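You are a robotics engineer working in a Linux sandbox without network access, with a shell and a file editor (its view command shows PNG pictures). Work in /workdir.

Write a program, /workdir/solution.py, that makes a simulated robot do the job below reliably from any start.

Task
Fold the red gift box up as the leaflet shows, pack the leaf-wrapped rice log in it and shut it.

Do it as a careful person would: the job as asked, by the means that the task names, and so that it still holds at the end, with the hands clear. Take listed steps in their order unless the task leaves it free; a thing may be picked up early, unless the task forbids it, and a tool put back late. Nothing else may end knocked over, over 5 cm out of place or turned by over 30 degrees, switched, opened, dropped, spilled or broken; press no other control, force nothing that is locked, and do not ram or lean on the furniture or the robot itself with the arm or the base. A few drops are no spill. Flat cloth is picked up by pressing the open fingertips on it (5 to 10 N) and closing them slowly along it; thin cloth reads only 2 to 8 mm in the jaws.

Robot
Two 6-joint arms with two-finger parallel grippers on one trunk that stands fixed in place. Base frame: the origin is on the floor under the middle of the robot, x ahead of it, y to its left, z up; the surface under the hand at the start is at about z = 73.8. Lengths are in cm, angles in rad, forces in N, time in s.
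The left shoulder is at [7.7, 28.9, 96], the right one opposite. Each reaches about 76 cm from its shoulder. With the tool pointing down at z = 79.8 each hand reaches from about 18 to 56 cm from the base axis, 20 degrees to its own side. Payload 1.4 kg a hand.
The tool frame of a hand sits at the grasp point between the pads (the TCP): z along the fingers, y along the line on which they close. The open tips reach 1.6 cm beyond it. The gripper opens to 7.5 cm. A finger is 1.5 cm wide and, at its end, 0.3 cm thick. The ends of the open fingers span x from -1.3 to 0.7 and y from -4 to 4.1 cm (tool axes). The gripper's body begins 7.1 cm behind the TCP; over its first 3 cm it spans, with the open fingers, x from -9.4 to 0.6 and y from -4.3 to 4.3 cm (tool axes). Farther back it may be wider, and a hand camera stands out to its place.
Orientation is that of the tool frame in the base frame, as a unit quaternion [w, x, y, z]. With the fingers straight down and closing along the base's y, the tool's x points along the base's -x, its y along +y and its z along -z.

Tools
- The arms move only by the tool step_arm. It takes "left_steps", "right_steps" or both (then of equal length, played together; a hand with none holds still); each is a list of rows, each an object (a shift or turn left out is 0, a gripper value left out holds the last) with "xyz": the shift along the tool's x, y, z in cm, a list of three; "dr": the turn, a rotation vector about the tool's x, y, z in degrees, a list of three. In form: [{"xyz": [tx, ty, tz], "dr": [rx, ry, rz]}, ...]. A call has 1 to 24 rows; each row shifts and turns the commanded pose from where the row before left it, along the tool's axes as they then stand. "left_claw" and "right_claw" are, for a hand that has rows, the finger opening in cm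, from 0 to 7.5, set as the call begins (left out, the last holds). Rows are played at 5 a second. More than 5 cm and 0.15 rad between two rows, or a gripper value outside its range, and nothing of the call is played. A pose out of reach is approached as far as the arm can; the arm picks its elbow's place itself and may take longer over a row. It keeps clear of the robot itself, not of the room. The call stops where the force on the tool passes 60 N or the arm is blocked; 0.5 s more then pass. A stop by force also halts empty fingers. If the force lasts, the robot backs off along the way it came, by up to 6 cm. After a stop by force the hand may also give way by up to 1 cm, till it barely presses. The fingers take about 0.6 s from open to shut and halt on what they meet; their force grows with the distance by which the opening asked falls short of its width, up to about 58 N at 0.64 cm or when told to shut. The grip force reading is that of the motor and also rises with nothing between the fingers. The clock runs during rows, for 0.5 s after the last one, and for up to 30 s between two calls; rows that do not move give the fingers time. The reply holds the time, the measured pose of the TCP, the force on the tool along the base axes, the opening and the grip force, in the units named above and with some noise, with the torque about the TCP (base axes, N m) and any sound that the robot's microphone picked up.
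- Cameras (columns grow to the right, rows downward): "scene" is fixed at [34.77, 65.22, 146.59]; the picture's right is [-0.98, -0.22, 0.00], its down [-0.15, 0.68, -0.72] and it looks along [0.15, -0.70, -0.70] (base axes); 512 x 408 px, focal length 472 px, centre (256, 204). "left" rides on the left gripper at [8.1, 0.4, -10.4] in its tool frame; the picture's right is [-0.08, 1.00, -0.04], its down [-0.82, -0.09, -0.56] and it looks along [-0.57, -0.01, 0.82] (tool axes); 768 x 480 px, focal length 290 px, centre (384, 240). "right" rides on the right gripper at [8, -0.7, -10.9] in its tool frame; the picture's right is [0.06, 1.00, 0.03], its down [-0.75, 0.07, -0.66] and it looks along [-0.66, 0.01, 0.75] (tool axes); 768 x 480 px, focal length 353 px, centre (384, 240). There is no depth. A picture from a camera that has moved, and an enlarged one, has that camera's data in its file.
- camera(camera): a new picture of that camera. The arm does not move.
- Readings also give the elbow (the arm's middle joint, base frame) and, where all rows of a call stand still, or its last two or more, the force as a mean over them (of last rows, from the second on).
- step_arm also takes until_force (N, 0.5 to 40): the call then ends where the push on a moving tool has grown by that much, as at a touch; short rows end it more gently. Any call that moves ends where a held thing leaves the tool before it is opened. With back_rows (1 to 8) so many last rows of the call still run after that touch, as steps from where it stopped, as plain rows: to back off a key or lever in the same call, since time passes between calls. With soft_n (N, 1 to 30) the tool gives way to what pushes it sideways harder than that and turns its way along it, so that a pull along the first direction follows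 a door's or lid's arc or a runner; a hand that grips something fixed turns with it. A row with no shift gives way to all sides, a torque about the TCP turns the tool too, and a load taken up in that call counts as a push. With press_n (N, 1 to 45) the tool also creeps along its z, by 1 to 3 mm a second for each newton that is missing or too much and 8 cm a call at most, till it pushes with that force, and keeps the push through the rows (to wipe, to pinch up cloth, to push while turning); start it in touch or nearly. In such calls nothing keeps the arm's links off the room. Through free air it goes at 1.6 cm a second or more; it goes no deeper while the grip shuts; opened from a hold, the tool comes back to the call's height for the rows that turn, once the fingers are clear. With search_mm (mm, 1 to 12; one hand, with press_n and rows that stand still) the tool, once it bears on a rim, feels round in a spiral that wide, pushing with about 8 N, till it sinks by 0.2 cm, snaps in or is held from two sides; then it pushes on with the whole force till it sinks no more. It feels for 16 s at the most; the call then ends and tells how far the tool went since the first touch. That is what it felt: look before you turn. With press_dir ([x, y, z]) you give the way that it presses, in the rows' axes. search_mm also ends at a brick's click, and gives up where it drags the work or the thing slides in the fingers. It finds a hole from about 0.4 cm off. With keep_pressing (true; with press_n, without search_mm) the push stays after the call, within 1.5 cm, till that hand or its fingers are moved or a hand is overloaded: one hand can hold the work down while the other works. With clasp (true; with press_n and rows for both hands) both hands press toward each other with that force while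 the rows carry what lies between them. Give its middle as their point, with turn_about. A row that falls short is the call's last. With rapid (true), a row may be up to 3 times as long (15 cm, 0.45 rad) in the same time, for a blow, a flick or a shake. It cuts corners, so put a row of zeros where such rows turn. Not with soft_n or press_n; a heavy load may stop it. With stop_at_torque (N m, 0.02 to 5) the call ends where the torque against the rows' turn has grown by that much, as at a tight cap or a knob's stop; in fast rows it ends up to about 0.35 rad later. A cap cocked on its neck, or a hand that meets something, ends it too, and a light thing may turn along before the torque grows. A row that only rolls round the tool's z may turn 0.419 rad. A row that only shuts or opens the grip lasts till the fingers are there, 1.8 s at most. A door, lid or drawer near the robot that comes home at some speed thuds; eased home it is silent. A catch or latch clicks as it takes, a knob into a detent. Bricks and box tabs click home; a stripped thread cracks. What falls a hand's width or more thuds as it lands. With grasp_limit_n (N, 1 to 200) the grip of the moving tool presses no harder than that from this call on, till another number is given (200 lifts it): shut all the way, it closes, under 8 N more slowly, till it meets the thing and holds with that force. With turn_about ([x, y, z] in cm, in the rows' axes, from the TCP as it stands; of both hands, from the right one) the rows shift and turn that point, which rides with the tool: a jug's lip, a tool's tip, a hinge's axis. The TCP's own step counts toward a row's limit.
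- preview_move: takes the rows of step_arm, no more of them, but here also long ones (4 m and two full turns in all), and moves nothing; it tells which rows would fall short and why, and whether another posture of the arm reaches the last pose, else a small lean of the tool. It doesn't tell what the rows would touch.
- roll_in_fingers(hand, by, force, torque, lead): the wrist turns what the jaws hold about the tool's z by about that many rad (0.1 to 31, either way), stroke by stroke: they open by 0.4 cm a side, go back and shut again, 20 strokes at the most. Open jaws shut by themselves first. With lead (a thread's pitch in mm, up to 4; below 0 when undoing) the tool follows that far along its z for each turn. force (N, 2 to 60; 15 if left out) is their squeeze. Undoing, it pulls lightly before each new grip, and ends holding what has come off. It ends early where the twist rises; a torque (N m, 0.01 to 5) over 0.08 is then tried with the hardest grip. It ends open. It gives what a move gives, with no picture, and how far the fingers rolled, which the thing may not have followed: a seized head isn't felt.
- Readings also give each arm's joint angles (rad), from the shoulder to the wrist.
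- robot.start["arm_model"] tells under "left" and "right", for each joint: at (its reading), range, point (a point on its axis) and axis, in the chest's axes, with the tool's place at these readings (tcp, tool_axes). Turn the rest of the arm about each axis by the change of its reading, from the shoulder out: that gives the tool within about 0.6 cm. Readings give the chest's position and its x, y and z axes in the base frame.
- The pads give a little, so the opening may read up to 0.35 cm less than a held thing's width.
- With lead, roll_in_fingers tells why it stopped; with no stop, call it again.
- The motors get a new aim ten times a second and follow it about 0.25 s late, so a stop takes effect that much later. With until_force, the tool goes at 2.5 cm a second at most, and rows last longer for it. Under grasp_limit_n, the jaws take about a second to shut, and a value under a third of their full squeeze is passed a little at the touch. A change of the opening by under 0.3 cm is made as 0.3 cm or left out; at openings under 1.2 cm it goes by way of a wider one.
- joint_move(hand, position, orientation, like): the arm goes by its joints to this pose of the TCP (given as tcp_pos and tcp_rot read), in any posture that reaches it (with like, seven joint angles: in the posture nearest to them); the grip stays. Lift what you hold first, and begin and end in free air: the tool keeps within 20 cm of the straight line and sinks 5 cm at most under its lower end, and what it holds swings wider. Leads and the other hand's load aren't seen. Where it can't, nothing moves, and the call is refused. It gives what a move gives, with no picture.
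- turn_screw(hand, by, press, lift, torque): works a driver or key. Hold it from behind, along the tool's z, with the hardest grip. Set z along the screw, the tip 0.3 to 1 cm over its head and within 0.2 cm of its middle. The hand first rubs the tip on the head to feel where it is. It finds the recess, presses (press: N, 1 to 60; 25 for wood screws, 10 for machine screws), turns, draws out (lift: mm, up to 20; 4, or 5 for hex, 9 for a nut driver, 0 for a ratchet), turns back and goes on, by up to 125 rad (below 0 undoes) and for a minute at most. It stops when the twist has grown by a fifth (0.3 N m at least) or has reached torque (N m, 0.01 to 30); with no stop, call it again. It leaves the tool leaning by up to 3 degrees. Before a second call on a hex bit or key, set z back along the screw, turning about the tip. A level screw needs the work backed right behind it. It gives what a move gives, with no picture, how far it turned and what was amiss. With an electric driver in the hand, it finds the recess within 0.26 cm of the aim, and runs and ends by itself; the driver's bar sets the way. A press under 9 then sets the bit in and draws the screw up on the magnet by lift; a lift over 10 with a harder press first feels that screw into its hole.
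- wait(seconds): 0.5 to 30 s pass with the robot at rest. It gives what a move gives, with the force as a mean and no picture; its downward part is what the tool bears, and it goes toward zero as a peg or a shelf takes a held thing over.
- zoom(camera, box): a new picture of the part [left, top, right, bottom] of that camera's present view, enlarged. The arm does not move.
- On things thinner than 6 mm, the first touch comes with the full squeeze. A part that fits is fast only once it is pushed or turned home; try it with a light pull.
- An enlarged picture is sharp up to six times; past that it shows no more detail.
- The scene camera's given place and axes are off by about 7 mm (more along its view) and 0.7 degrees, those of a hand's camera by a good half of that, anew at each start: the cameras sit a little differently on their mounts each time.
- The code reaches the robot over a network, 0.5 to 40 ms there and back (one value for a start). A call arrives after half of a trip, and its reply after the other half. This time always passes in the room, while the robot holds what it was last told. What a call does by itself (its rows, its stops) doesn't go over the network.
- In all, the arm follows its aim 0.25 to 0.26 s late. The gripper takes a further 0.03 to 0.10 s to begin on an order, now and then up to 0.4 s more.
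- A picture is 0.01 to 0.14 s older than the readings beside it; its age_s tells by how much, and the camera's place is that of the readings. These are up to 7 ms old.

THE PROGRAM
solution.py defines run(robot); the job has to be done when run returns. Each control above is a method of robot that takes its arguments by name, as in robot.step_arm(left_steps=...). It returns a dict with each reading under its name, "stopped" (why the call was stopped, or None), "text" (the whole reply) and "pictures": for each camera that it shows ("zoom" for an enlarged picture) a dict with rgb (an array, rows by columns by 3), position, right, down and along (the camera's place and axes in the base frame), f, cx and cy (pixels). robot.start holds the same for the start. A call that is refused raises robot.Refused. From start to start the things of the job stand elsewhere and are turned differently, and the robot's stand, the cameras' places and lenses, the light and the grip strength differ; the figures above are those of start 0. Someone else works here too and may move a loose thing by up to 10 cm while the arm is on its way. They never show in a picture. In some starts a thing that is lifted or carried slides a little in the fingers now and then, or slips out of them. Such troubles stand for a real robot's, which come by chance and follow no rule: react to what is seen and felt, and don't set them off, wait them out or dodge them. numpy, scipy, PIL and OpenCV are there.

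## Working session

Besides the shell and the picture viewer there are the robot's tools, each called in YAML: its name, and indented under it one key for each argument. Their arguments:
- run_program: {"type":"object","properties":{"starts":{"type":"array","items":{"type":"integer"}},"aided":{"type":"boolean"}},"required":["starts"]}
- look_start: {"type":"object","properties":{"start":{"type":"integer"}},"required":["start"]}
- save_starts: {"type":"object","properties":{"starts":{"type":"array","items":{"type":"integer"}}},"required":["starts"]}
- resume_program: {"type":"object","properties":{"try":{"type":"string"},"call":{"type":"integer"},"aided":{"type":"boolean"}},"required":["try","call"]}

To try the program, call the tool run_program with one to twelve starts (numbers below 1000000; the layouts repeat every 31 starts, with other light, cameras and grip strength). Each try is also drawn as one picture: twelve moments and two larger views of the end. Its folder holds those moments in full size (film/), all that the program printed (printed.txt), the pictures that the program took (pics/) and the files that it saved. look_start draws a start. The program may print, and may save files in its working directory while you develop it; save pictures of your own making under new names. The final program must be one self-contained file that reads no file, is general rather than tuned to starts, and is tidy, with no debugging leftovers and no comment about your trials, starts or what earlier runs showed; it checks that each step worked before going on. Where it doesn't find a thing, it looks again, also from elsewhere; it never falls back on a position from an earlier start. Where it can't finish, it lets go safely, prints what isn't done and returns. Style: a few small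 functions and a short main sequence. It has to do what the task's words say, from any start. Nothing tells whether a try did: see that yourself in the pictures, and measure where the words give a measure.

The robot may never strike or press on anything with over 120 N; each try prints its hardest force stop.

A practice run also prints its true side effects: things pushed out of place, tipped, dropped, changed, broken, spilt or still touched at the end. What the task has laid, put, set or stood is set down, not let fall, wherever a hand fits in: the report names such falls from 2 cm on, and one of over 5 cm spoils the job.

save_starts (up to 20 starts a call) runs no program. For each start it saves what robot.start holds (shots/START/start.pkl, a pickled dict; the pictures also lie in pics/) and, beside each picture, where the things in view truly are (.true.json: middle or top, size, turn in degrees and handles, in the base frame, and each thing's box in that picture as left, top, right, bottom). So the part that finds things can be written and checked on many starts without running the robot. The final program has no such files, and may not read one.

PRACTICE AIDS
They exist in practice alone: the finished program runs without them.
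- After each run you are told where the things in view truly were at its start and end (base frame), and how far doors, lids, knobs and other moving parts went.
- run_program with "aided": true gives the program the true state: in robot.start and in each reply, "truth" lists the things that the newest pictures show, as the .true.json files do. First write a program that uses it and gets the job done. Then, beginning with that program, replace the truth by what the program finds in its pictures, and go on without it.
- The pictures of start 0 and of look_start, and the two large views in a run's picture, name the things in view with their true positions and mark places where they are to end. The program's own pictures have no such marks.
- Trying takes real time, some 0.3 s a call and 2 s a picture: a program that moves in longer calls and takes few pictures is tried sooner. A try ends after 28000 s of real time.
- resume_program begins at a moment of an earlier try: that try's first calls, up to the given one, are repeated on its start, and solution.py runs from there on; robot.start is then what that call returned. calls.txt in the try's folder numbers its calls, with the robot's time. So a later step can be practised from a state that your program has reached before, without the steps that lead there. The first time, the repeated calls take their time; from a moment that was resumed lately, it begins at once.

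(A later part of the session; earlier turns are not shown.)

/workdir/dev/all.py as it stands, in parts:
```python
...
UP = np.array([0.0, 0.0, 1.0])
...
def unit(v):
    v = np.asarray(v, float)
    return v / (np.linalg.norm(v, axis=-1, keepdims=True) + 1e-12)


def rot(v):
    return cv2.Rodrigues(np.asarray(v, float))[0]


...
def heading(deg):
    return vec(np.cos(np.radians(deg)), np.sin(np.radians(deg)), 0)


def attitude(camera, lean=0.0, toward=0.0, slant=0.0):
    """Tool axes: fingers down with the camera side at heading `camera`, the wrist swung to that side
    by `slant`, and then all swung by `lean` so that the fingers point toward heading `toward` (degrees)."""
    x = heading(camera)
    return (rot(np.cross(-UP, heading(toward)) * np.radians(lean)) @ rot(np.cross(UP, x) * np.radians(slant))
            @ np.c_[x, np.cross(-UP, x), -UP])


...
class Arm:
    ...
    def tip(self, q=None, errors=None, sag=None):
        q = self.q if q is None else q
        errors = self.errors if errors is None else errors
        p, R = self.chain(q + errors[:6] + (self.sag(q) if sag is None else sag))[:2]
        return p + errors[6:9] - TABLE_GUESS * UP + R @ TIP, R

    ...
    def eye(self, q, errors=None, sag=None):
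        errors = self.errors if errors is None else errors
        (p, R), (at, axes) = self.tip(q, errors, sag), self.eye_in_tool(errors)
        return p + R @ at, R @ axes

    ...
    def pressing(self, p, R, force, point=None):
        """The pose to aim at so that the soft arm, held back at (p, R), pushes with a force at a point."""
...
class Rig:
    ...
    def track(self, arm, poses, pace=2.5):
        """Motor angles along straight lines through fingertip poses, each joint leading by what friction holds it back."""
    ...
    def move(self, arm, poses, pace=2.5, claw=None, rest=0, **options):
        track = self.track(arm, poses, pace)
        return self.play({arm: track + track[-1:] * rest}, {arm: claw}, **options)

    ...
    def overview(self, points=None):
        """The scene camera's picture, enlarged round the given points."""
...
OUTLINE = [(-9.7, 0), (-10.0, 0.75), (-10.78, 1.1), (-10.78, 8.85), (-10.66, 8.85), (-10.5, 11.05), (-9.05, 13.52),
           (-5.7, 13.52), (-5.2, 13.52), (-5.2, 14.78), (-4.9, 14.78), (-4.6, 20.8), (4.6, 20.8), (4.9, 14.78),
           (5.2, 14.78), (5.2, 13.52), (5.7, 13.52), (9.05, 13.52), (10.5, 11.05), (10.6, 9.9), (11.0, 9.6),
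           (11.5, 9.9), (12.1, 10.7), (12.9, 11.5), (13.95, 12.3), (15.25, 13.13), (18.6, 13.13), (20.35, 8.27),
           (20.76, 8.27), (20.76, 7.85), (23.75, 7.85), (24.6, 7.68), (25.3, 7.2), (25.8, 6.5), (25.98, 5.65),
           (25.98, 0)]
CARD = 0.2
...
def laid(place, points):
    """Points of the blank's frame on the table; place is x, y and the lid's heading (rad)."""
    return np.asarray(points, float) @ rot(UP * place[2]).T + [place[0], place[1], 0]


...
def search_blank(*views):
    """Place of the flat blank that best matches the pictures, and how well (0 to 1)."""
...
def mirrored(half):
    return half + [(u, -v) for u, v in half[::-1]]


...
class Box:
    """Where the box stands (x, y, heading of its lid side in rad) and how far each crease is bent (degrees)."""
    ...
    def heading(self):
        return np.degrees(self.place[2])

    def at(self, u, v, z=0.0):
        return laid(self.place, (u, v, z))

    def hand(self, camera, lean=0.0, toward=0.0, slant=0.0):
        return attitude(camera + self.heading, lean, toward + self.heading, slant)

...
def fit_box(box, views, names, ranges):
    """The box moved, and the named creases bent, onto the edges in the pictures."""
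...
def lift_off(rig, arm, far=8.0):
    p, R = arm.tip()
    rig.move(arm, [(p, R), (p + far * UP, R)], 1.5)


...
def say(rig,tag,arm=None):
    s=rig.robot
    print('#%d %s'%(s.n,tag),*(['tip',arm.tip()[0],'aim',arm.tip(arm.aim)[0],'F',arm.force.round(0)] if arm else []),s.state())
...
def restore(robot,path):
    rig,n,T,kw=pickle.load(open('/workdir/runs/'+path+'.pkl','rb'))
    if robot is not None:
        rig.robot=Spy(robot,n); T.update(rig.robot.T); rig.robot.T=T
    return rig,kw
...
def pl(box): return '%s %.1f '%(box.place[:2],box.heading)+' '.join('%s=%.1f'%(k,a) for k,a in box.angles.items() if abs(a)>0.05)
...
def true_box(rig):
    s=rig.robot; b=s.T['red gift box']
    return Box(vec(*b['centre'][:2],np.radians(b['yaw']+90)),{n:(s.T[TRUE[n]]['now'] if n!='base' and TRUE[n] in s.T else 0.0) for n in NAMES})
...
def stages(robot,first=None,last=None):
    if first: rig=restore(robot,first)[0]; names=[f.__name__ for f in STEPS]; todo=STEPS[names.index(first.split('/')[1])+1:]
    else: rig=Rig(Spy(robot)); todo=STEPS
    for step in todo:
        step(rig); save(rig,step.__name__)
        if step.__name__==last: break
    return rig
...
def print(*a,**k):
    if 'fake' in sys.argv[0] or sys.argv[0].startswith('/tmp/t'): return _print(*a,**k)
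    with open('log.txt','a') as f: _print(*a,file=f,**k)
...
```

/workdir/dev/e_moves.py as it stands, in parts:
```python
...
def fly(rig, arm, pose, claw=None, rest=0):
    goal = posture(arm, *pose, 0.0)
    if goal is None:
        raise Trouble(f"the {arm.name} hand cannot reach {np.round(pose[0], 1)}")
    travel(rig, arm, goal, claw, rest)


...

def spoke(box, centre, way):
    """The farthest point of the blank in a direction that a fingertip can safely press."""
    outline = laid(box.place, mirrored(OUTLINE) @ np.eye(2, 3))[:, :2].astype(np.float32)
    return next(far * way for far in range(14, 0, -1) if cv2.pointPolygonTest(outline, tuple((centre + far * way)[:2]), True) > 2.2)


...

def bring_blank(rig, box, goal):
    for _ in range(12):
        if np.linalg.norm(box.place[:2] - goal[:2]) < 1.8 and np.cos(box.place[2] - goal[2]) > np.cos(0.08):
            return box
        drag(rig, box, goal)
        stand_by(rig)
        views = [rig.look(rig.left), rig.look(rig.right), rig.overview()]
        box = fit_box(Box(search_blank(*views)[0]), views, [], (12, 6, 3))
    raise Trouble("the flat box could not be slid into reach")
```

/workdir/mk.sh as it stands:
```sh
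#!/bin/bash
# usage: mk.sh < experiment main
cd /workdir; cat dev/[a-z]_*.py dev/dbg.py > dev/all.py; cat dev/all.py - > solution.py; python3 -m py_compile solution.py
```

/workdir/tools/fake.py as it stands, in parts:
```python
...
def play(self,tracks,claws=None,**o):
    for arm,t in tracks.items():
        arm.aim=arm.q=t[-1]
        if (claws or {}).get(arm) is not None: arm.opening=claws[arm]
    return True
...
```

```bash
cd /workdir && cat dev/h_steps.py dev/dbg.py; cat tools/show.sh; cat tools/data.py
```

```text
# ---------------------------------------------------------------- the steps

def expect(rig, bends=(), place=None):
    """Note what a move should have done to the box, so that the hands keep clear of it."""
    before = rig.box.edges()
    rig.box = Box(rig.box.place if place is None else place, {**rig.box.angles, **dict(bends)})
    rig.things["box"] = np.pad(np.r_[before, rig.box.edges()], ((0, 0), (0, 1)), constant_values=0.5)
    return rig.box


def until(rig, done, tries, failure):
    """Yields the box as last seen for as long as it isn't done."""
    for _ in range(tries):
        if done(rig.box):
            return
        yield rig.box
    if not done(rig.box):
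        raise Trouble(failure)


def set_up(rig):
    box = Box(calibrate(rig))
    rig.centre, rig.log_spot = find_room([rig.overview()] + [s[0] for arm in rig.arms for s in arm.sightings], box, spot_log(rig))
    say(rig,'cal %s %s %s'%(pl(box),rig.centre,rig.log_spot)); print([a.errors for a in rig.arms])
    put_log_aside(rig)
    rig.things["log"] = np.c_[laid(rig.log_spot, [(u, 0, 2) for u in (-4, 0, 4)]), [3] * 3]
    rig.box = box
    for arm in rig.arms: arm.sightings=[]


def lay_ready(rig):
    bring_blank(rig, rig.box, vec(rig.centre[0], 6, np.radians(100)))
    rig.box = Box(calibrate(rig)); print([a.errors for a in rig.arms])
    for arm in rig.arms: arm.sightings=[]
    survey(rig)


def raise_front(rig):
    for box in until(rig, lambda box: box.angles["front"] > 82, 10, "the front wall does not stay up"):
        pry(rig, rig.left, box, "front", -4, 90, 143, hold=4)
        survey(rig, {"front": min(box.angles["front"] + 20, 86)})


def raise_back(rig):
    for box in until(rig, lambda box: box.angles["tuck"] > 15, 6, "the tuck flap could not be lifted"):
        pry(rig, rig.left, box, "tuck", 2, 90, 60, most=42)
        survey(rig, {"tuck": box.angles["tuck"] + 12})
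    for box in until(rig, lambda box: box.angles["back"] > 74, 3, "the back wall does not stay up"):
        hold_down(rig, rig.right, box.at(1.5, 2.5), box.hand(90, 24, 0, 20))
        wall, slope = box.angles["back"], box.angles["back"] + box.angles["lid"]
        if slope < 25:
            lift_lid(rig, box)
            wall, slope = 37, 39
        else:
            fly(rig, rig.left, on_lid(box, wall, slope + 2, 18), 4.5)
        bend_back_wall(rig, box, wall, slope, 148, 4)
        survey(rig, {"back": 82, "lid": -8})


def face_front(rig):
    goal = vec(*rig.centre, 0)
    for box in until(rig, lambda box: np.linalg.norm((box.place - goal) * [1, 1, 20]) < 2.5, 4, "the box could not be turned"):
        turn_box(rig, box, goal)
        survey(rig, place=goal)


def fold_ears(rig):
    for arm in rig.arms:
        inner = arm.name + " inner"
        for box in until(rig, lambda box: box.slope(inner) > 8.5, 6, "a side could not be lifted"):
            pry(rig, arm, box, inner, 1.5 * arm.side, 180, 50, most=35)
            survey(rig, {inner: 12})
    for arm, holder in (rig.arms[::-1], rig.arms):
        ears = {wall: f"{arm.name} {wall} ear" for wall in ("front", "back")}
        for box in until(rig, lambda box: min(box.angles[ear] for ear in ears.values()) > 80, 3, "an ear does not stay in"):
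            hold_down(rig, holder, box.at(-1.2, -4.6 * arm.side), box.hand(180, 14, 90 * arm.side, 25))
            for wall, ear in ears.items():
                if box.angles[ear] <= 80:
                    fold_ear(rig, arm, box, wall, 158)
            stand_by(rig, arm)
            lift_off(rig, holder)
            survey(rig, dict.fromkeys(ears.values(), 88))


def locked(box, arm):
    return box.angles[arm.name + " outer"] > 84 and box.slope(arm.name + " inner") > 172


def release(rig, arm):
    rig.grip(arm, 4, grasp_limit_n=200)
    lift_off(rig, arm)


def roll_sides(rig):
    for arm, holder in (rig.arms, rig.arms[::-1]):
        for box in until(rig, lambda box: locked(box, arm), 3, "a side does not lock"):
            if locked(box, holder):
                hold_side(rig, holder, box)
            else:
                hold_ear(rig, holder, box, "front")
                release(rig, holder)
                hold_ear(rig, holder, box, "back")
            if box.angles[arm.name + " outer"] < 35:
                crease_side(rig, arm, box)
            else:
                fly(rig, arm, at_side(arm, box, 16, 9.3, 55, 5.6), 5.6)
            lock_side(rig, arm, box)
            rolled = {f"{arm.name} {part}": 90 for part in ("outer", "top", "inner")}
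            expect(rig, rolled)
            stand_by(rig, arm)
            release(rig, holder)
            survey(rig, rolled)


def pack(rig):
    pack_log(rig, rig.box)
    survey(rig)


def fold_flaps(rig):
    for box in until(rig, lambda box: box.angles["tuck"] > 48, 3, "the tuck flap does not stay bent"):
        hold_wing(rig, rig.right, box)
        expect(rig, {"lid": 0})
        fold_tuck(rig, box, 115)
        draw_back(rig, rig.right, 5, 9)
        survey(rig, {"lid": -5, "tuck": 60})
    for arm in rig.arms:
        wing = arm.name + " wing"
        for box in until(rig, lambda box: box.angles[wing] > 86, 3, "a wing does not stay bent"):
            fold_wing(rig, arm, box, 1.05)
            survey(rig, {wing: 95})


def shut(rig):
    for box in until(rig, lambda box: box.angles["lid"] > 85, 1, "the lid does not stay shut"):
        shut_lid(rig, box, 129)
        survey(rig, {"lid": 90, "tuck": 92})


STEPS = set_up, lay_ready, raise_front, raise_back, face_front, fold_ears, roll_sides, pack, fold_flaps, shut

import pickle, os, time, copy
np.set_printoptions(precision=2, suppress=True, linewidth=220)
SHORT={'front wall':'F','back wall':'B','lid':'lid','tuck flap':'tuck','left front ear':'eFL','right front ear':'eFR','left back ear':'eBL','right back ear':'eBR','left outer wall':'oL','left wall top':'tL','left inner wall':'iL','right outer wall':'oR','right wall top':'tR','right inner wall':'iR','left lid wing':'wL','right lid wing':'wR'}
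class Spy:
    def __init__(s,robot,n=0):
        s.r=robot; s.start=robot.start; s.Refused=robot.Refused; s.T={}; s.n=n; s.take(robot.start)
    def take(s,r):
        s.fresh={t['name'] for t in r.get('truth') or []}
        for t in r.get('truth') or []: s.T[t['name']]=t
    def __getattr__(s,k):
        def f(**a):
            r=getattr(s.r,k)(**a); s.n+=1; s.take(r)
            if k in('step_arm','wait','joint_move'):
                extra=[l for l in r['text'].split('\n') if not l.startswith(('time:','left_','right_','chest','left joints allow','right joints allow','stops so far'))]
                if extra or r['stopped']: print('   !! call',s.n,r['stopped'],extra)
            return r
        return f
    def changed(s,k):
        a=round(s.T['red gift box '+k]['now']); d=s.__dict__.setdefault('last',{})
        if d.get(k)==a: return False
        d[k]=a; return True
    def state(s):
        b=s.T.get('red gift box')
        if not b: return ''
        return 'box %s %d t%d '%(b['centre'],(b['yaw']+90+180)%360-180,b['tilt'])+' '.join('%s=%d%s'%(v,round(s.T['red gift box '+k]['now']),'' if 'red gift box '+k in s.fresh else '?') for k,v in SHORT.items() if 'red gift box '+k in s.T and abs(s.T['red gift box '+k]['now'])>=1.5 and s.changed(k))
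def say(rig,tag,arm=None):
    s=rig.robot
    print('#%d %s'%(s.n,tag),*(['tip',arm.tip()[0],'aim',arm.tip(arm.aim)[0],'F',arm.force.round(0)] if arm else []),s.state())
import sys, types
_m=sys.modules['_sol']=types.ModuleType('_sol')
for _n,_c in list(globals().items()):
    if isinstance(_c,type) and _c.__module__==__name__: _c.__module__='_sol'; setattr(_m,_n,_c)
def save(rig,tag,**kw):
    r=rig.robot; rig.robot=None
    pickle.dump((rig,r.n,r.T,kw),open('%s.pkl'%tag,'wb')); rig.robot=r
    print('SAVED',tag,'call',r.n)
def restore(robot,path):
    rig,n,T,kw=pickle.load(open('/workdir/runs/'+path+'.pkl','rb'))
    if robot is not None:
        rig.robot=Spy(robot,n); T.update(rig.robot.T); rig.robot.T=T
    return rig,kw
def peek(rig,p,r=8):
    return rig.overview(np.array(p)+np.array(list(itertools.product((-r,r),(-r,r),(0,r*0.7)))))
def draw(box,views,name=None,size=420):
    tiles=[]
    for v in views:
        seen,px,n=box.outline(v); allp=v.project(box.edges())
        lo=np.clip(allp.min(0)-10,0,None).astype(int); hi=np.minimum(allp.max(0)+10,v.rgb.shape[1::-1]).astype(int)
        s=size/max(hi-lo); im=cv2.resize(v.rgb[lo[1]:hi[1],lo[0]:hi[0]],None,fx=s,fy=s,interpolation=cv2.INTER_CUBIC)
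        c=contrast(v,px,n,1.5)[1].max(1)
        for p,k in zip(px,c): cv2.circle(im,tuple(int(a) for a in((p-lo+0.5)*s)),1,(0,255,0) if k>0.07 else (0,0,255),-1)
        tiles.append(np.pad(im,((0,max(0,size+1-im.shape[0])),(0,0),(0,0))))
    im=np.hstack(tiles)
    if name: cv2.imwrite(name+'.png',im[...,::-1])
    return im
def pl(box): return '%s %.1f '%(box.place[:2],box.heading)+' '.join('%s=%.1f'%(k,a) for k,a in box.angles.items() if abs(a)>0.05)
def guarded(f):
    def run(robot):
        try: f(robot)
        except Trouble as e:
            import traceback; print('TROUBLE',e,[(x.name,x.lineno) for x in traceback.extract_tb(e.__traceback__)][1:])
    return run
def shot(rig,box,tag,arm=None,c=(5,0),r=16):
    peek(rig,box.at(*c),r); say(rig,tag,arm)
TRUE={n:'red gift box '+(n.replace('wing','lid wing').replace('top','wall top')+(' wall' if n.split()[-1] in('front','back','outer','inner') else ' flap' if n=='tuck' else '')) for n in NAMES[1:]}
def true_box(rig):
    s=rig.robot; b=s.T['red gift box']
    return Box(vec(*b['centre'][:2],np.radians(b['yaw']+90)),{n:(s.T[TRUE[n]]['now'] if n!='base' and TRUE[n] in s.T else 0.0) for n in NAMES})
def survey(rig,bends=(),place=None):
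    """pictures + truth; keeps a sample for offline work"""
    old=rig.box; box=expect(rig,bends,place)
    s=rig.robot; stand_by(rig); V=[]; fresh=set()
    for f in (lambda:rig.look(rig.left),lambda:rig.look(rig.right),lambda:rig.overview(np.r_[box.edges(),Box(box.place).edges(),[box.at(5,0,21)]])):
        V.append(f()); fresh|=s.fresh
    true=true_box(rig)
    if not hasattr(rig,'off'): rig.off=box.place-true.place; rig.off[2]=(rig.off[2]+np.pi)%(2*np.pi)-np.pi; print('off',rig.off)
    true.place+=rig.off; true.place[2]=(true.place[2]+np.pi)%(2*np.pi)-np.pi
    pickle.dump(([(v.rgb,v.f,v.centre,v.p,v.R) for v in V],box.place,box.angles,true.place,true.angles,[n for n in NAMES[1:] if TRUE[n] in fresh],list(bends)),open('sv%d.pkl'%s.n,'wb'))
    rig.box=new=fit_box(true,V,[],(8,5,3)); rig.off=rig.off+0.5*(new.place-true.place)
    say(rig,'survey %s %.1f'%(new.place[:2],new.heading))
    rig.things['box']=np.c_[new.edges(),np.zeros(len(EDGE_POINTS))]
    return new
def own(rig,arm,tag,cam=None):
    rig.look(cam or arm); say(rig,tag,arm)
def stages(robot,first=None,last=None):
    if first: rig=restore(robot,first)[0]; names=[f.__name__ for f in STEPS]; todo=STEPS[names.index(first.split('/')[1])+1:]
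    else: rig=Rig(Spy(robot)); todo=STEPS
    for step in todo:
        step(rig); save(rig,step.__name__)
        if step.__name__==last: break
    return rig
_print=print
def print(*a,**k):
    if 'fake' in sys.argv[0] or sys.argv[0].startswith('/tmp/t'): return _print(*a,**k)
    with open('log.txt','a') as f: _print(*a,file=f,**k)
def closeup(rig,arm,point,half=30):
    v=rig.look(arm); c=v.project(point); return rig.robot.zoom(camera=arm.name,box=[int(c[0]-1.6*half),int(c[1]-half),int(c[0]+1.6*half),int(c[1]+half)])
#!/bin/bash
# show.sh cols scale n1 n2 ...  (indices from the end if negative) of latest run's pics
d=${D:-$(ls -dt /workdir/runs/*/ | head -1)}
python3 - "$d" "$@" <<'P'
import sys,glob,subprocess
d,cols,scale,*idx=sys.argv[1:]
f=sorted(glob.glob(d+'/pics/*.png')); f=[x for x in f if '/000_' not in x]
sel=[]
for i in idx:
    if ':' in i: sel+=f[slice(*[int(a) if a else None for a in i.split(':')])]
    else: sel.append(f[int(i)])
print(len(f),[s.split('/')[-1][:-4] for s in sel])
subprocess.run(['python3','/workdir/tools/mont.py','/tmp/m.png',cols,scale]+sel)
P
import sys; sys.path.insert(0,'/workdir/dev')
from all import *
import json,glob
from PIL import Image
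def start(n):
    st=pickle.load(open(f'/workdir/shots/{n}/start.pkl','rb')); T={}
    for f in glob.glob(f'/workdir/shots/{n}/pics/*.true.json'):
        for t in json.load(open(f))['things']: T[t['name']]=t
    V={}
    for k in st['pictures']:
        V[k]=View(st['pictures'][k]); V[k].p=V[k].p-UP*(T['red gift box']['centre'][2]-0.1)
    return st,T,V
ALL=sorted(int(d.split('/')[-1]) for d in glob.glob('/workdir/shots/*') if d.split('/')[-1].isdigit())
def sheet(tiles,cols,out='/tmp/m.png'):
    H=max(t.shape[0] for t in tiles);W=max(t.shape[1] for t in tiles)
    im=np.zeros((H*((len(tiles)+cols-1)//cols),W*cols,3),np.uint8)
    for k,t in enumerate(tiles): im[k//cols*H:k//cols*H+t.shape[0],k%cols*W:k%cols*W+t.shape[1]]=t
    Image.fromarray(im).save(out)
```

```bash
cd /workdir && python3 - <<'E'
import re
s=open('dev/e_moves.py').read()
a=s.index('def spoke('); b=s.index('def bring_blank')
s=s[:a]+'''def spoke(box, centre, way, most):
    """The farthest point of the blank in a direction that the fingertips can safely press."""
    outline = laid(box.place, mirrored(OUTLINE) @ np.eye(2, 3))[:, :2].astype(np.float32)
    return next(far * way for far in np.linspace(most, 0, 15)
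                if cv2.pointPolygonTest(outline, tuple((centre + far * way)[:2]), True) > 3)


def drag(rig, box, goal):
    """Slide the flat blank one stroke toward a place, under one hand, or under both to turn it."""
    start, end = box.at(3, 0), laid(goal, (3, 0, 0))
    both = np.linalg.norm(end - start) < 5
    turn = np.clip((goal[2] - box.place[2] + np.pi) % (2 * np.pi) - np.pi, -0.9, 0.9) * both
    near = (rig.left.points[0] - start) * [1, 1, 0]
    spokes = ({arm: spoke(box, start, heading(100 * arm.side - np.degrees(turn) / 2), 13) for arm in rig.arms} if both
              else {rig.left: spoke(box, start, unit(near), np.clip(np.linalg.norm(near) - 42, 0, 13))})

    def pose(arm, share, lift=CARD):
        p = start + (end - start) * share + rot(UP * turn * share) @ spokes[arm] + lift * UP
        x, y, _ = arm.points[0] - start - spokes[arm]
        return p, attitude(180 - 25 * arm.side + np.degrees(turn) * (share - 0.5),
                           np.clip(3 * (np.hypot(x, y) - 43), 0, 28), np.degrees(np.arctan2(-y, -x)))

    def pushing(arm, share, lead):
        p, R = pose(arm, share)
        return arm.pressing(p + lead, R, 2 * unit(pose(arm, share + 0.1)[0] - p) * (share > 0) - 5 * UP)

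    for arm in spokes:
        fly(rig, arm, pose(arm, 0, 4), claw=2.5)
    leads = dict.fromkeys(spokes, 0)
    for share in [*np.linspace(0, 1, 2 + int(np.linalg.norm(end - start) / 4 + 3 * abs(turn))), 1]:
        rig.play({arm: rig.track(arm, [pushing(arm, share, leads[arm])], 1.0) for arm in spokes})
        leads = {arm: np.clip(leads[arm] + (pose(arm, share)[0] - arm.tip()[0]) * [0.8, 0.8, 0], -3, 3) for arm in spokes}
        print('   %.2f'%share,*[('lag',(pose(arm, share)[0] - arm.tip()[0]).round(1),'F',arm.force.round(0)) for arm in spokes])
    rig.play({arm: rig.track(arm, [(arm.tip()[0] + lift * UP, None) for lift in (0, 1, 6)], 1.5) for arm in spokes})


'''+s[b:]
s=s.replace('''        box = fit_box(Box(search_blank(*views)[0]), views, [], (12, 6, 3))
''','''        box = fit_box(Box(search_blank(*views)[0]), views, [], (12, 6, 3)); say(rig,'dragged '+pl(box))
''')
open('dev/e_moves.py','w').write(s)
E
cat > /tmp/main.py <<'E'
@guarded
def run(robot): stages(robot,'071_start7/set_up','lay_ready')
E
./mk.sh < /tmp/main.py; cat tools/fake.py; python3 - <<'E'
import sys; sys.path.insert(0,'/workdir/tools'); sys.argv=['/tmp/t']
from data import *
rig=restore(None,'071_start7/set_up')[0]
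print(pl(rig.box),rig.centre)
E
```

```text
"""dry run of solution.py's motions with an ideal robot (no physics): python3 tools/fake.py"""
import sys,time,numpy as np
sys.path.insert(0,'/workdir')
import solution as S
def play(self,tracks,claws=None,**o):
    for arm,t in tracks.items():
        arm.aim=arm.q=t[-1]
        if (claws or {}).get(arm) is not None: arm.opening=claws[arm]
    return True
S.Rig.play=play
S.shot=lambda rig,box,tag,arm=None,*a,**k: print('shot',tag,'armgap %.1f'%gap(rig))
S.own=lambda rig,arm,tag,*a,**k: print('own',tag,'armgap %.1f'%gap(rig))
def gap(rig):
    a,b=[x.bulk(x.q) for x in rig.arms]; return (S.cdist(a[:,:3],b[:,:3])-a[:,3:]-b[:,3]).min()
def survey(rig,*a,**k): S.expect(rig,*a,**k); S.stand_by(rig); return rig.box
S.survey=survey; S.save=lambda *a,**k:None; S.say=lambda *a,**k:None
S.Spy.take=lambda s,r:None
class R:
    start={'time':float(sys.argv[1]) if len(sys.argv)>1 else 0}; Refused=Exception
t=time.time(); S.run(R); print('cpu',time.time()-t)
[56.85 23.39] 168.3  [45.  3.]
```

resume_program:
  try: "071_start7"
  call: 53
  aided: true

```text
start 7: the program ran to its end; ended at 289 s after 138 calls; force stops 0; side effects: none; picture: runs/073_start7/film.png
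truly, at the start (base frame, cm): red gift box middle [57.2, 23.4, 75.1], turned 79.0 degrees; leaf-wrapped rice log middle [67.1, -1.6, 77.2], turned 101.0 degrees; red gift box inside top [56.8, 23.4, 75.2], turned 79.0 degrees; glass with sweet milk middle [45.4, -50.0, 79.2], turned -34.0 degrees; red gift box tuck flap middle [34.3, 27.9, 75.1], turned to 0.0 degrees (shut 90.0, open 0.0); red gift box left lid wing middle [39.5, 16.3, 75.1], turned to -0.0 degrees (shut 90.0, open 0.0); red gift box lid middle [41.7, 26.5, 75.1], turned to -0.0 degrees (shut 90.0, open 0.0); red gift box back wall middle [49.4, 24.9, 75.1], turned to -0.0 degrees (shut 90.0, open 0.0); filter chamber middle [53.3, -37.3, 77.7], turned -35.0 degrees; red gift box left back ear middle [47.4, 14.0, 75.1], turned to -0.0 degrees (shut 90.0, open 0.0); red gift box right lid wing middle [43.6, 36.6, 75.1], turned to -0.0 degrees (shut 90.0, open 0.0); red gift box right back ear middle [51.7, 35.7, 75.1], turned to -0.0 degrees (shut 90.0, open 0.0); red gift box left outer wall middle [54.8, 11.6, 75.1], turned to 0.0 degrees (shut 90.0, open 0.0); red gift box left wall top middle [54.2, 8.6, 75.1], turned to -0.0 degrees (shut 90.0, open 0.0); red gift box left inner wall middle [53.6, 5.7, 75.1], turned to -0.0 degrees (shut 90.0, open 0.0); red gift box right outer wall middle [59.5, 35.1, 75.1], turned to -0.0 degrees (shut 90.0, open 0.0)
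truly, at the end (base frame, cm): red gift box middle [46.5, 6.2, 75.1], turned 16.0 degrees; leaf-wrapped rice log middle [64.9, -17.7, 77.2], turned 131.0 degrees; red gift box inside top [46.4, 6.6, 75.2], turned 16.0 degrees; red gift box left lid wing middle [32.1, 18.6, 75.1], turned to 0.0 degrees (shut 90.0, open 0.0); red gift box tuck flap middle [40.0, 28.6, 75.1], turned to 0.0 degrees (shut 90.0, open 0.0); red gift box lid middle [42.1, 21.3, 75.1], turned to 0.0 degrees (shut 90.0, open 0.0); red gift box left back ear middle [33.7, 10.6, 75.1], turned to 0.1 degrees (shut 90.0, open 0.0); red gift box back wall middle [44.3, 13.8, 75.1], turned to -0.0 degrees (shut 90.0, open 0.0); red gift box left wall top middle [32.0, 2.0, 75.1], turned to 0.2 degrees (shut 90.0, open 0.0); red gift box left outer wall middle [35.0, 2.8, 75.1], turned to 0.0 degrees (shut 90.0, open 0.0); red gift box right lid wing middle [52.0, 24.3, 75.1], turned to 0.0 degrees (shut 90.0, open 0.0); red gift box left inner wall middle [29.2, 1.2, 75.1], turned to 0.0 degrees (shut 90.0, open 0.0); red gift box left front ear middle [38.0, -4.4, 75.1], turned to 0.0 degrees (shut 90.0, open 0.0); filter chamber middle [53.3, -37.3, 77.7], turned -35.0 degrees; glass with sweet milk middle [45.4, -50.0, 79.2], turned -34.0 degrees; red gift box right back ear middle [54.9, 16.7, 75.1], turned to 0.0 degrees (shut 90.0, open 0.0)
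truly, parts that move: red gift box tuck flap turns from 90 (shut) to 0 (open) degrees: 0 at the start, 0 to 0 on the way, 0 at the end; red gift box left lid wing turns from 90 (shut) to 0 (open) degrees: -0 at the start, -0.1 to 0.1 on the way, 0 at the end; red gift box lid turns from 90 (shut) to 0 (open) degrees: -0 at the start, -0 to 0.1 on the way, 0 at the end; red gift box back wall turns from 90 (shut) to 0 (open) degrees: -0 at the start, -0.1 to -0 on the way, -0 at the end; red gift box left back ear turns from 90 (shut) to 0 (open) degrees: -0 at the start, -0 to 0.1 on the way, 0.1 at the end; red gift box right lid wing turns from 90 (shut) to 0 (open) degrees: -0 at the start, -0.1 to 0.1 on the way, 0 at the end; red gift box right back ear turns from 90 (shut) to 0 (open) degrees: -0 at the start, -0 to 0.1 on the way, 0 at the end; red gift box left outer wall turns from 90 (shut) to 0 (open) degrees: 0 at the start, 0 to 0 on the way, 0 at the end
```

```bash
cd /workdir; cat $(ls -dt runs/*/ | head -1)log.txt | sed "s/array//g; s/[()',]//g" | cut -c1-220
```

```text
   0.00 lag [ 0.5 -0.2 -0.1] F [ 1. -0.  8.]
   0.20 lag [-0.   0.4 -0.1] F [2. 2. 3.]
   0.40 lag [-0.7 -0.5 -0.2] F [6. 2. 4.]
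   0.60 lag [-0.3  0.1 -0.2] F [4. 1. 4.]
   0.80 lag [-0.1  0.2 -0.2] F [4. 2. 4.]
   1.00 lag [-0.2 -0.1 -0.2] F [-1.  7.  7.]
   1.00 lag [-0.1 -0.  -0.1] F [6. 0. 8.]
#66 dragged [53.82 17.57] 167.1  box [54.2 17.7 75.1] 168 t0 
   0.00 lag [ 0.4 -0.  -0.1] F [ 3. -1.  6.]
   0.33 lag [ 0.1  0.2 -0.1] F [3. 2. 5.]
   0.67 lag [-0.5 -0.2 -0.2] F [3. 1. 5.]
   1.00 lag [-0.1  0.2 -0.2] F [6. 1. 6.]
   1.00 lag [-0.1  0.1 -0.1] F [ 6. -1.  7.]
#77 dragged [48.17  7.84] 160.3  box [48.6 7.9 75.1] 161 t0 
   0.00 lag [ 0.3 -0.2 -0.2] F [-3.  1.  8.] lag [ 1.2  0.6 -0.1] F [ 2.  0. 12.]
   0.33 lag [ 0.7 -0.1 -0.2] F [-9. -0.  6.] lag [-1.2 -0.1 -0.1] F [4. 1. 4.]
   0.67 lag [ 0.2 -0.5 -0.1] F [-11.   2.   5.] lag [-0.7 -0.4 -0.2] F [5. 0. 4.]
   1.00 lag [ 0.5 -0.1  0. ] F [-6.  2.  6.] lag [-0.3 -0.3 -0.4] F [4. 0. 5.]
   1.00 lag [0. 0. 0.] F [-12.   3.   6.] lag [-0.2 -0.3 -0.3] F [5. 1. 7.]
#90 dragged [48.01  5.39] 137.7  box [48.4 5.4 75.1] 138 t0 
   0.00 lag [ 0.4 -0.2 -0.1] F [-6.  2.  8.] lag [ 1.   0.5 -0. ] F [ 1. -2.  9.]
   0.33 lag [ 0.5 -0.1 -0.2] F [-4. -1.  4.] lag [-1.   0.3  0. ] F [ 5. -0.  5.]
   0.67 lag [-0.3  0.  -0.1] F [-5.  0.  5.] lag [-0.7 -0.4 -0.1] F [ 2. -2.  5.]
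   1.00 lag [-0.3  0.2 -0.1] F [-4.  0.  5.] lag [-0.1 -0.5 -0.3] F [8. 2. 4.]
   1.00 lag [-0.4  0.1 -0.1] F [ 4. -2.  9.] lag [-0.  -0.4 -0.2] F [7. 4. 4.]
#103 dragged [46.01  6.21] 116.8  box [46.4 6.2 75.1] 117 t0 
   0.00 lag [ 0.4 -0.2 -0.1] F [-1.  1.  8.] lag [0.7 0.5 0.1] F [1. 0. 8.]
   1.00 lag [ 0.7 -0.1 -0.2] F [-5. -0.  6.] lag [-0.8 -0.4 -0.1] F [ 2. -1.  4.]
   1.00 lag [-0.6 -0.1 -0.2] F [-10.   2.   6.] lag [-0.4 -0.4 -0.1] F [7. 2. 4.]
#114 dragged [46.02  6.09] 112.7  box [46.4 6.1 75.1] 113 t0 
   0.00 lag [ 0.4 -0.1 -0.1] F [-2.  0.  7.] lag [0.6 0.4 0. ] F [2. 2. 8.]
   1.00 lag [ 0.4 -0.2 -0.2] F [-11.   1.   6.] lag [-0.7 -0.2 -0.1] F [3. 1. 4.]
   1.00 lag [-0.1 -0.1 -0.1] F [-10.   1.   8.] lag [-0.5 -0.2 -0.1] F [8. 3. 6.]
#125 dragged [46.04  6.12] 110.6  box [46.4 6.1 75.1] 111 t0 
   0.00 lag [ 0.3 -0.2 -0.1] F [1. 1. 8.] lag [0.7 0.5 0. ] F [-2. -2.  6.]
   1.00 lag [ 0.6 -0.1 -0.2] F [-8.  0.  5.] lag [-0.8  0.  -0.1] F [10.  3.  5.]
   1.00 lag [-0.3 -0.1 -0.1] F [-7.  0.  5.] lag [-0.3 -0.1 -0.1] F [-1. -5.  6.]
#136 dragged [46.09  6.14] 109.4  box [46.5 6.1 75.1] 110 t0 
   0.00 lag [ 0.5 -0.2 -0.1] F [-1.  0.  8.] lag [0.7 0.5 0. ] F [-4. -3.  8.]
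   1.00 lag [ 0.3 -0.3 -0.2] F [-6.  0.  6.] lag [-0.7  0.1 -0.1] F [ 2. -0.  4.]
   1.00 lag [-0.3  0.1 -0.2] F [1. 0. 5.] lag [-0.5  0.  -0.1] F [ 5. -0.  7.]
#147 dragged [46.11  6.12] 108.2  box [46.5 6.1 75.1] 109 t0 
   0.00 lag [ 0.3 -0.  -0.1] F [-3.  0.  8.] lag [0.6 0.6 0. ] F [-1.  1.  8.]
   1.00 lag [ 0.3 -0.2 -0.1] F [-6. -0.  5.] lag [-0.5  0.1 -0.1] F [5. 1. 4.]
   1.00 lag [ 0.  -0.1 -0.2] F [-0. -1.  6.] lag [-0.4  0.  -0. ] F [6. 0. 7.]
#158 dragged [46.04  6.09] 107.3  box [46.5 6.2 75.1] 108 t0 
   0.00 lag [ 0.4 -0.2 -0.1] F [-1.  1.  8.] lag [0.5 0.6 0. ] F [4. 3. 8.]
   1.00 lag [-0.  -0.1 -0.1] F [-8.  1.  6.] lag [-0.5 -0.  -0.1] F [ 5. -0.  4.]
   1.00 lag [-0.1 -0.1 -0.1] F [-2.  0.  7.] lag [-0.4 -0.  -0. ] F [ 3. -4.  7.]
#169 dragged [46.06  6.15] 106.7  box [46.5 6.2 75.1] 107 t0 
   0.00 lag [ 0.4 -0.2 -0.1] F [0. 1. 8.] lag [0.8 0.5 0. ] F [-4. -3.  8.]
   1.00 lag [ 0.1 -0.1 -0.1] F [-8.  2.  6.] lag [-0.4  0.2 -0. ] F [ 5. -0.  4.]
   1.00 lag [-0.1 -0.2 -0.1] F [-4. -0.  8.] lag [-0.3  0.3  0. ] F [ 2. -3.  8.]
#180 dragged [46.1   6.16] 106.1  box [46.5 6.2 75.1] 106 t0 
   0.00 lag [ 0.3  0.1 -0.1] F [-2. -0.  8.] lag [0.7 0.6 0. ] F [-9. -6.  9.]
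   1.00 lag [-0.  -0.1 -0.1] F [-12.   2.   9.] lag [-0.5  0.2 -0.1] F [6. 1. 4.]
   1.00 lag [-0.1 -0.1 -0.1] F [ 4. -1.  9.] lag [-0.3  0.1 -0. ] F [ 8. -0.  7.]
#191 dragged [46.06  6.13] 105.7  box [46.5 6.2 75.1] 106 t0 
TROUBLE the flat box could not be slid into reach [run 1468 stages 1458 lay_ready 1260 bring_blank 930]
```

```bash
cd /workdir
cat > /tmp/main.py <<'E'
@guarded
def run(robot):
    rig=restore(robot,'071_start7/set_up')[0]; arm=rig.left; sign=1
    rig.overview()
    for u,pace,N,claw in [(2,1,5,2.5),(8,1,5,2.5),(15,1,5,2.5),(8,3,5,2.5),(8,0.35,5,2.5),(8,1,11,2.5),(8,1,2.5,2.5),(8,1,5,0),(2,3,5,2.5),(2,1,11,2.5),(2,1,5,0),(8,1,5,7)]:
        box=true_box(rig); p=box.at(u,-3*sign,CARD); d=heading(box.heading+90)*sign
        R=box.hand(-20,4,180)
        fly(rig,arm,(p+3*UP,R),claw)
        rig.move(arm,[arm.pressing(p,R,-N*UP)],1.0); t0=arm.tip()[0]
        rig.move(arm,[arm.pressing(p+d*s,R,-N*UP+0.7*N*d) for s in (0.5,6)],pace); t1=arm.tip()[0]; F=arm.force
        lift_off(rig,arm,4); rig.overview(); new=true_box(rig)
        print(u,pace,N,claw,'sign',sign,'tip %.1f card %.1f turn %.0f'%((t1-t0)@d,(new.at(u,0)-box.at(u,0))@d,new.heading-box.heading),F)
        sign=-sign
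E
./mk.sh < /tmp/main.py
```

```text
(no output)
```

resume_program:
  try: "071_start7"
  call: 53
  aided: true

```text
start 7: the program ran to its end; ended at 134 s after 41 calls; force stops 0; side effects: none; picture: runs/074_start7/film.png
truly, at the start (base frame, cm): red gift box middle [57.2, 23.4, 75.1], turned 79.0 degrees; leaf-wrapped rice log middle [67.1, -1.6, 77.2], turned 101.0 degrees; red gift box inside top [56.8, 23.4, 75.2], turned 79.0 degrees; glass with sweet milk middle [45.4, -50.0, 79.2], turned -34.0 degrees; red gift box tuck flap middle [34.3, 27.9, 75.1], turned to 0.0 degrees (shut 90.0, open 0.0); red gift box left lid wing middle [39.5, 16.3, 75.1], turned to -0.0 degrees (shut 90.0, open 0.0); red gift box lid middle [41.7, 26.5, 75.1], turned to -0.0 degrees (shut 90.0, open 0.0); red gift box back wall middle [49.4, 24.9, 75.1], turned to -0.0 degrees (shut 90.0, open 0.0); filter chamber middle [53.3, -37.3, 77.7], turned -35.0 degrees; red gift box left back ear middle [47.4, 14.0, 75.1], turned to -0.0 degrees (shut 90.0, open 0.0); red gift box right lid wing middle [43.6, 36.6, 75.1], turned to -0.0 degrees (shut 90.0, open 0.0); red gift box right back ear middle [51.7, 35.7, 75.1], turned to -0.0 degrees (shut 90.0, open 0.0); red gift box left outer wall middle [54.8, 11.6, 75.1], turned to 0.0 degrees (shut 90.0, open 0.0); red gift box left wall top middle [54.2, 8.6, 75.1], turned to -0.0 degrees (shut 90.0, open 0.0); red gift box left inner wall middle [53.6, 5.7, 75.1], turned to -0.0 degrees (shut 90.0, open 0.0); red gift box right outer wall middle [59.5, 35.1, 75.1], turned to -0.0 degrees (shut 90.0, open 0.0)
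truly, at the end (base frame, cm): red gift box middle [60.3, 33.6, 75.1], turned 89.0 degrees; leaf-wrapped rice log middle [64.9, -17.7, 77.2], turned 131.0 degrees; red gift box inside top [59.9, 33.6, 75.2], turned 89.0 degrees; red gift box back wall middle [52.4, 33.7, 75.1], turned to -0.0 degrees (shut 90.0, open 0.0); red gift box lid middle [44.5, 33.8, 75.1], turned to 0.0 degrees (shut 90.0, open 0.0); red gift box left back ear middle [52.4, 22.6, 75.1], turned to 0.1 degrees (shut 90.0, open 0.0); red gift box right back ear middle [52.6, 44.8, 75.1], turned to 0.1 degrees (shut 90.0, open 0.0); red gift box left lid wing middle [44.3, 23.4, 75.1], turned to 0.1 degrees (shut 90.0, open 0.0); red gift box right lid wing middle [44.5, 44.1, 75.1], turned to 0.1 degrees (shut 90.0, open 0.0); red gift box left outer wall middle [60.2, 21.7, 75.1], turned to -0.0 degrees (shut 90.0, open 0.0); red gift box right outer wall middle [60.4, 45.6, 75.1], turned to -0.0 degrees (shut 90.0, open 0.0); red gift box tuck flap middle [37.0, 33.8, 75.1], turned to 0.0 degrees (shut 90.0, open 0.0); red gift box front wall middle [68.2, 33.6, 75.1], turned to 0.0 degrees (shut 90.0, open 0.0); red gift box left wall top middle [60.2, 18.6, 75.1], turned to 0.0 degrees (shut 90.0, open 0.0); red gift box right wall top middle [60.4, 48.7, 75.1], turned to 0.0 degrees (shut 90.0, open 0.0); red gift box left front ear middle [68.0, 22.5, 75.1], turned to 0.0 degrees (shut 90.0, open 0.0)
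truly, parts that move: red gift box tuck flap turns from 90 (shut) to 0 (open) degrees: 0 at the start, 0 to 0 on the way, 0 at the end; red gift box left lid wing turns from 90 (shut) to 0 (open) degrees: -0 at the start, -0 to 0.1 on the way, 0.1 at the end; red gift box lid turns from 90 (shut) to 0 (open) degrees: -0 at the start, -0 to -0 on the way, 0 at the end; red gift box back wall turns from 90 (shut) to 0 (open) degrees: -0 at the start, -0 to -0 on the way, -0 at the end; red gift box left back ear turns from 90 (shut) to 0 (open) degrees: -0 at the start, -0 to 0.1 on the way, 0.1 at the end; red gift box right lid wing turns from 90 (shut) to 0 (open) degrees: -0 at the start, -0 to 0.1 on the way, 0.1 at the end; red gift box right back ear turns from 90 (shut) to 0 (open) degrees: -0 at the start, -0 to 0.1 on the way, 0.1 at the end; red gift box left outer wall turns from 90 (shut) to 0 (open) degrees: 0 at the start, 0 to 0 on the way, -0 at the end
```

```bash
cd /workdir; cat $(ls -dt runs/*/ | head -1)log.txt | cut -c1-220
```

```text
2 1 5 2.5 sign 1 tip 6.9 card 1.2 turn -1 [2.  2.5 4.2]
8 1 5 2.5 sign -1 tip 6.9 card 4.5 turn 4 [-3.  -1.1  4.5]
15 1 5 2.5 sign 1 tip 5.9 card 1.2 turn 1 [1.  2.8 5.2]
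8 3 5 2.5 sign -1 tip 6.8 card 5.2 turn 5 [ 3.8 -1.2  3.9]
8 0.35 5 2.5 sign 1 tip 6.8 card 5.2 turn -3 [2.3 2.6 5.1]
8 1 11 2.5 sign -1 tip 8.3 card 7.1 turn 4 [-2.3 -3.7 10.7]
8 1 2.5 2.5 sign 1 tip 6.0 card 4.6 turn -3 [-8.5  1.3  3.4]
8 1 5 0 sign -1 tip 7.4 card 4.1 turn 3 [-3.8 -2.3  4.2]
TROUBLE the left hand cannot reach [58.4 36.6  3.2] [('run', 1474), ('fly', 779)]
```

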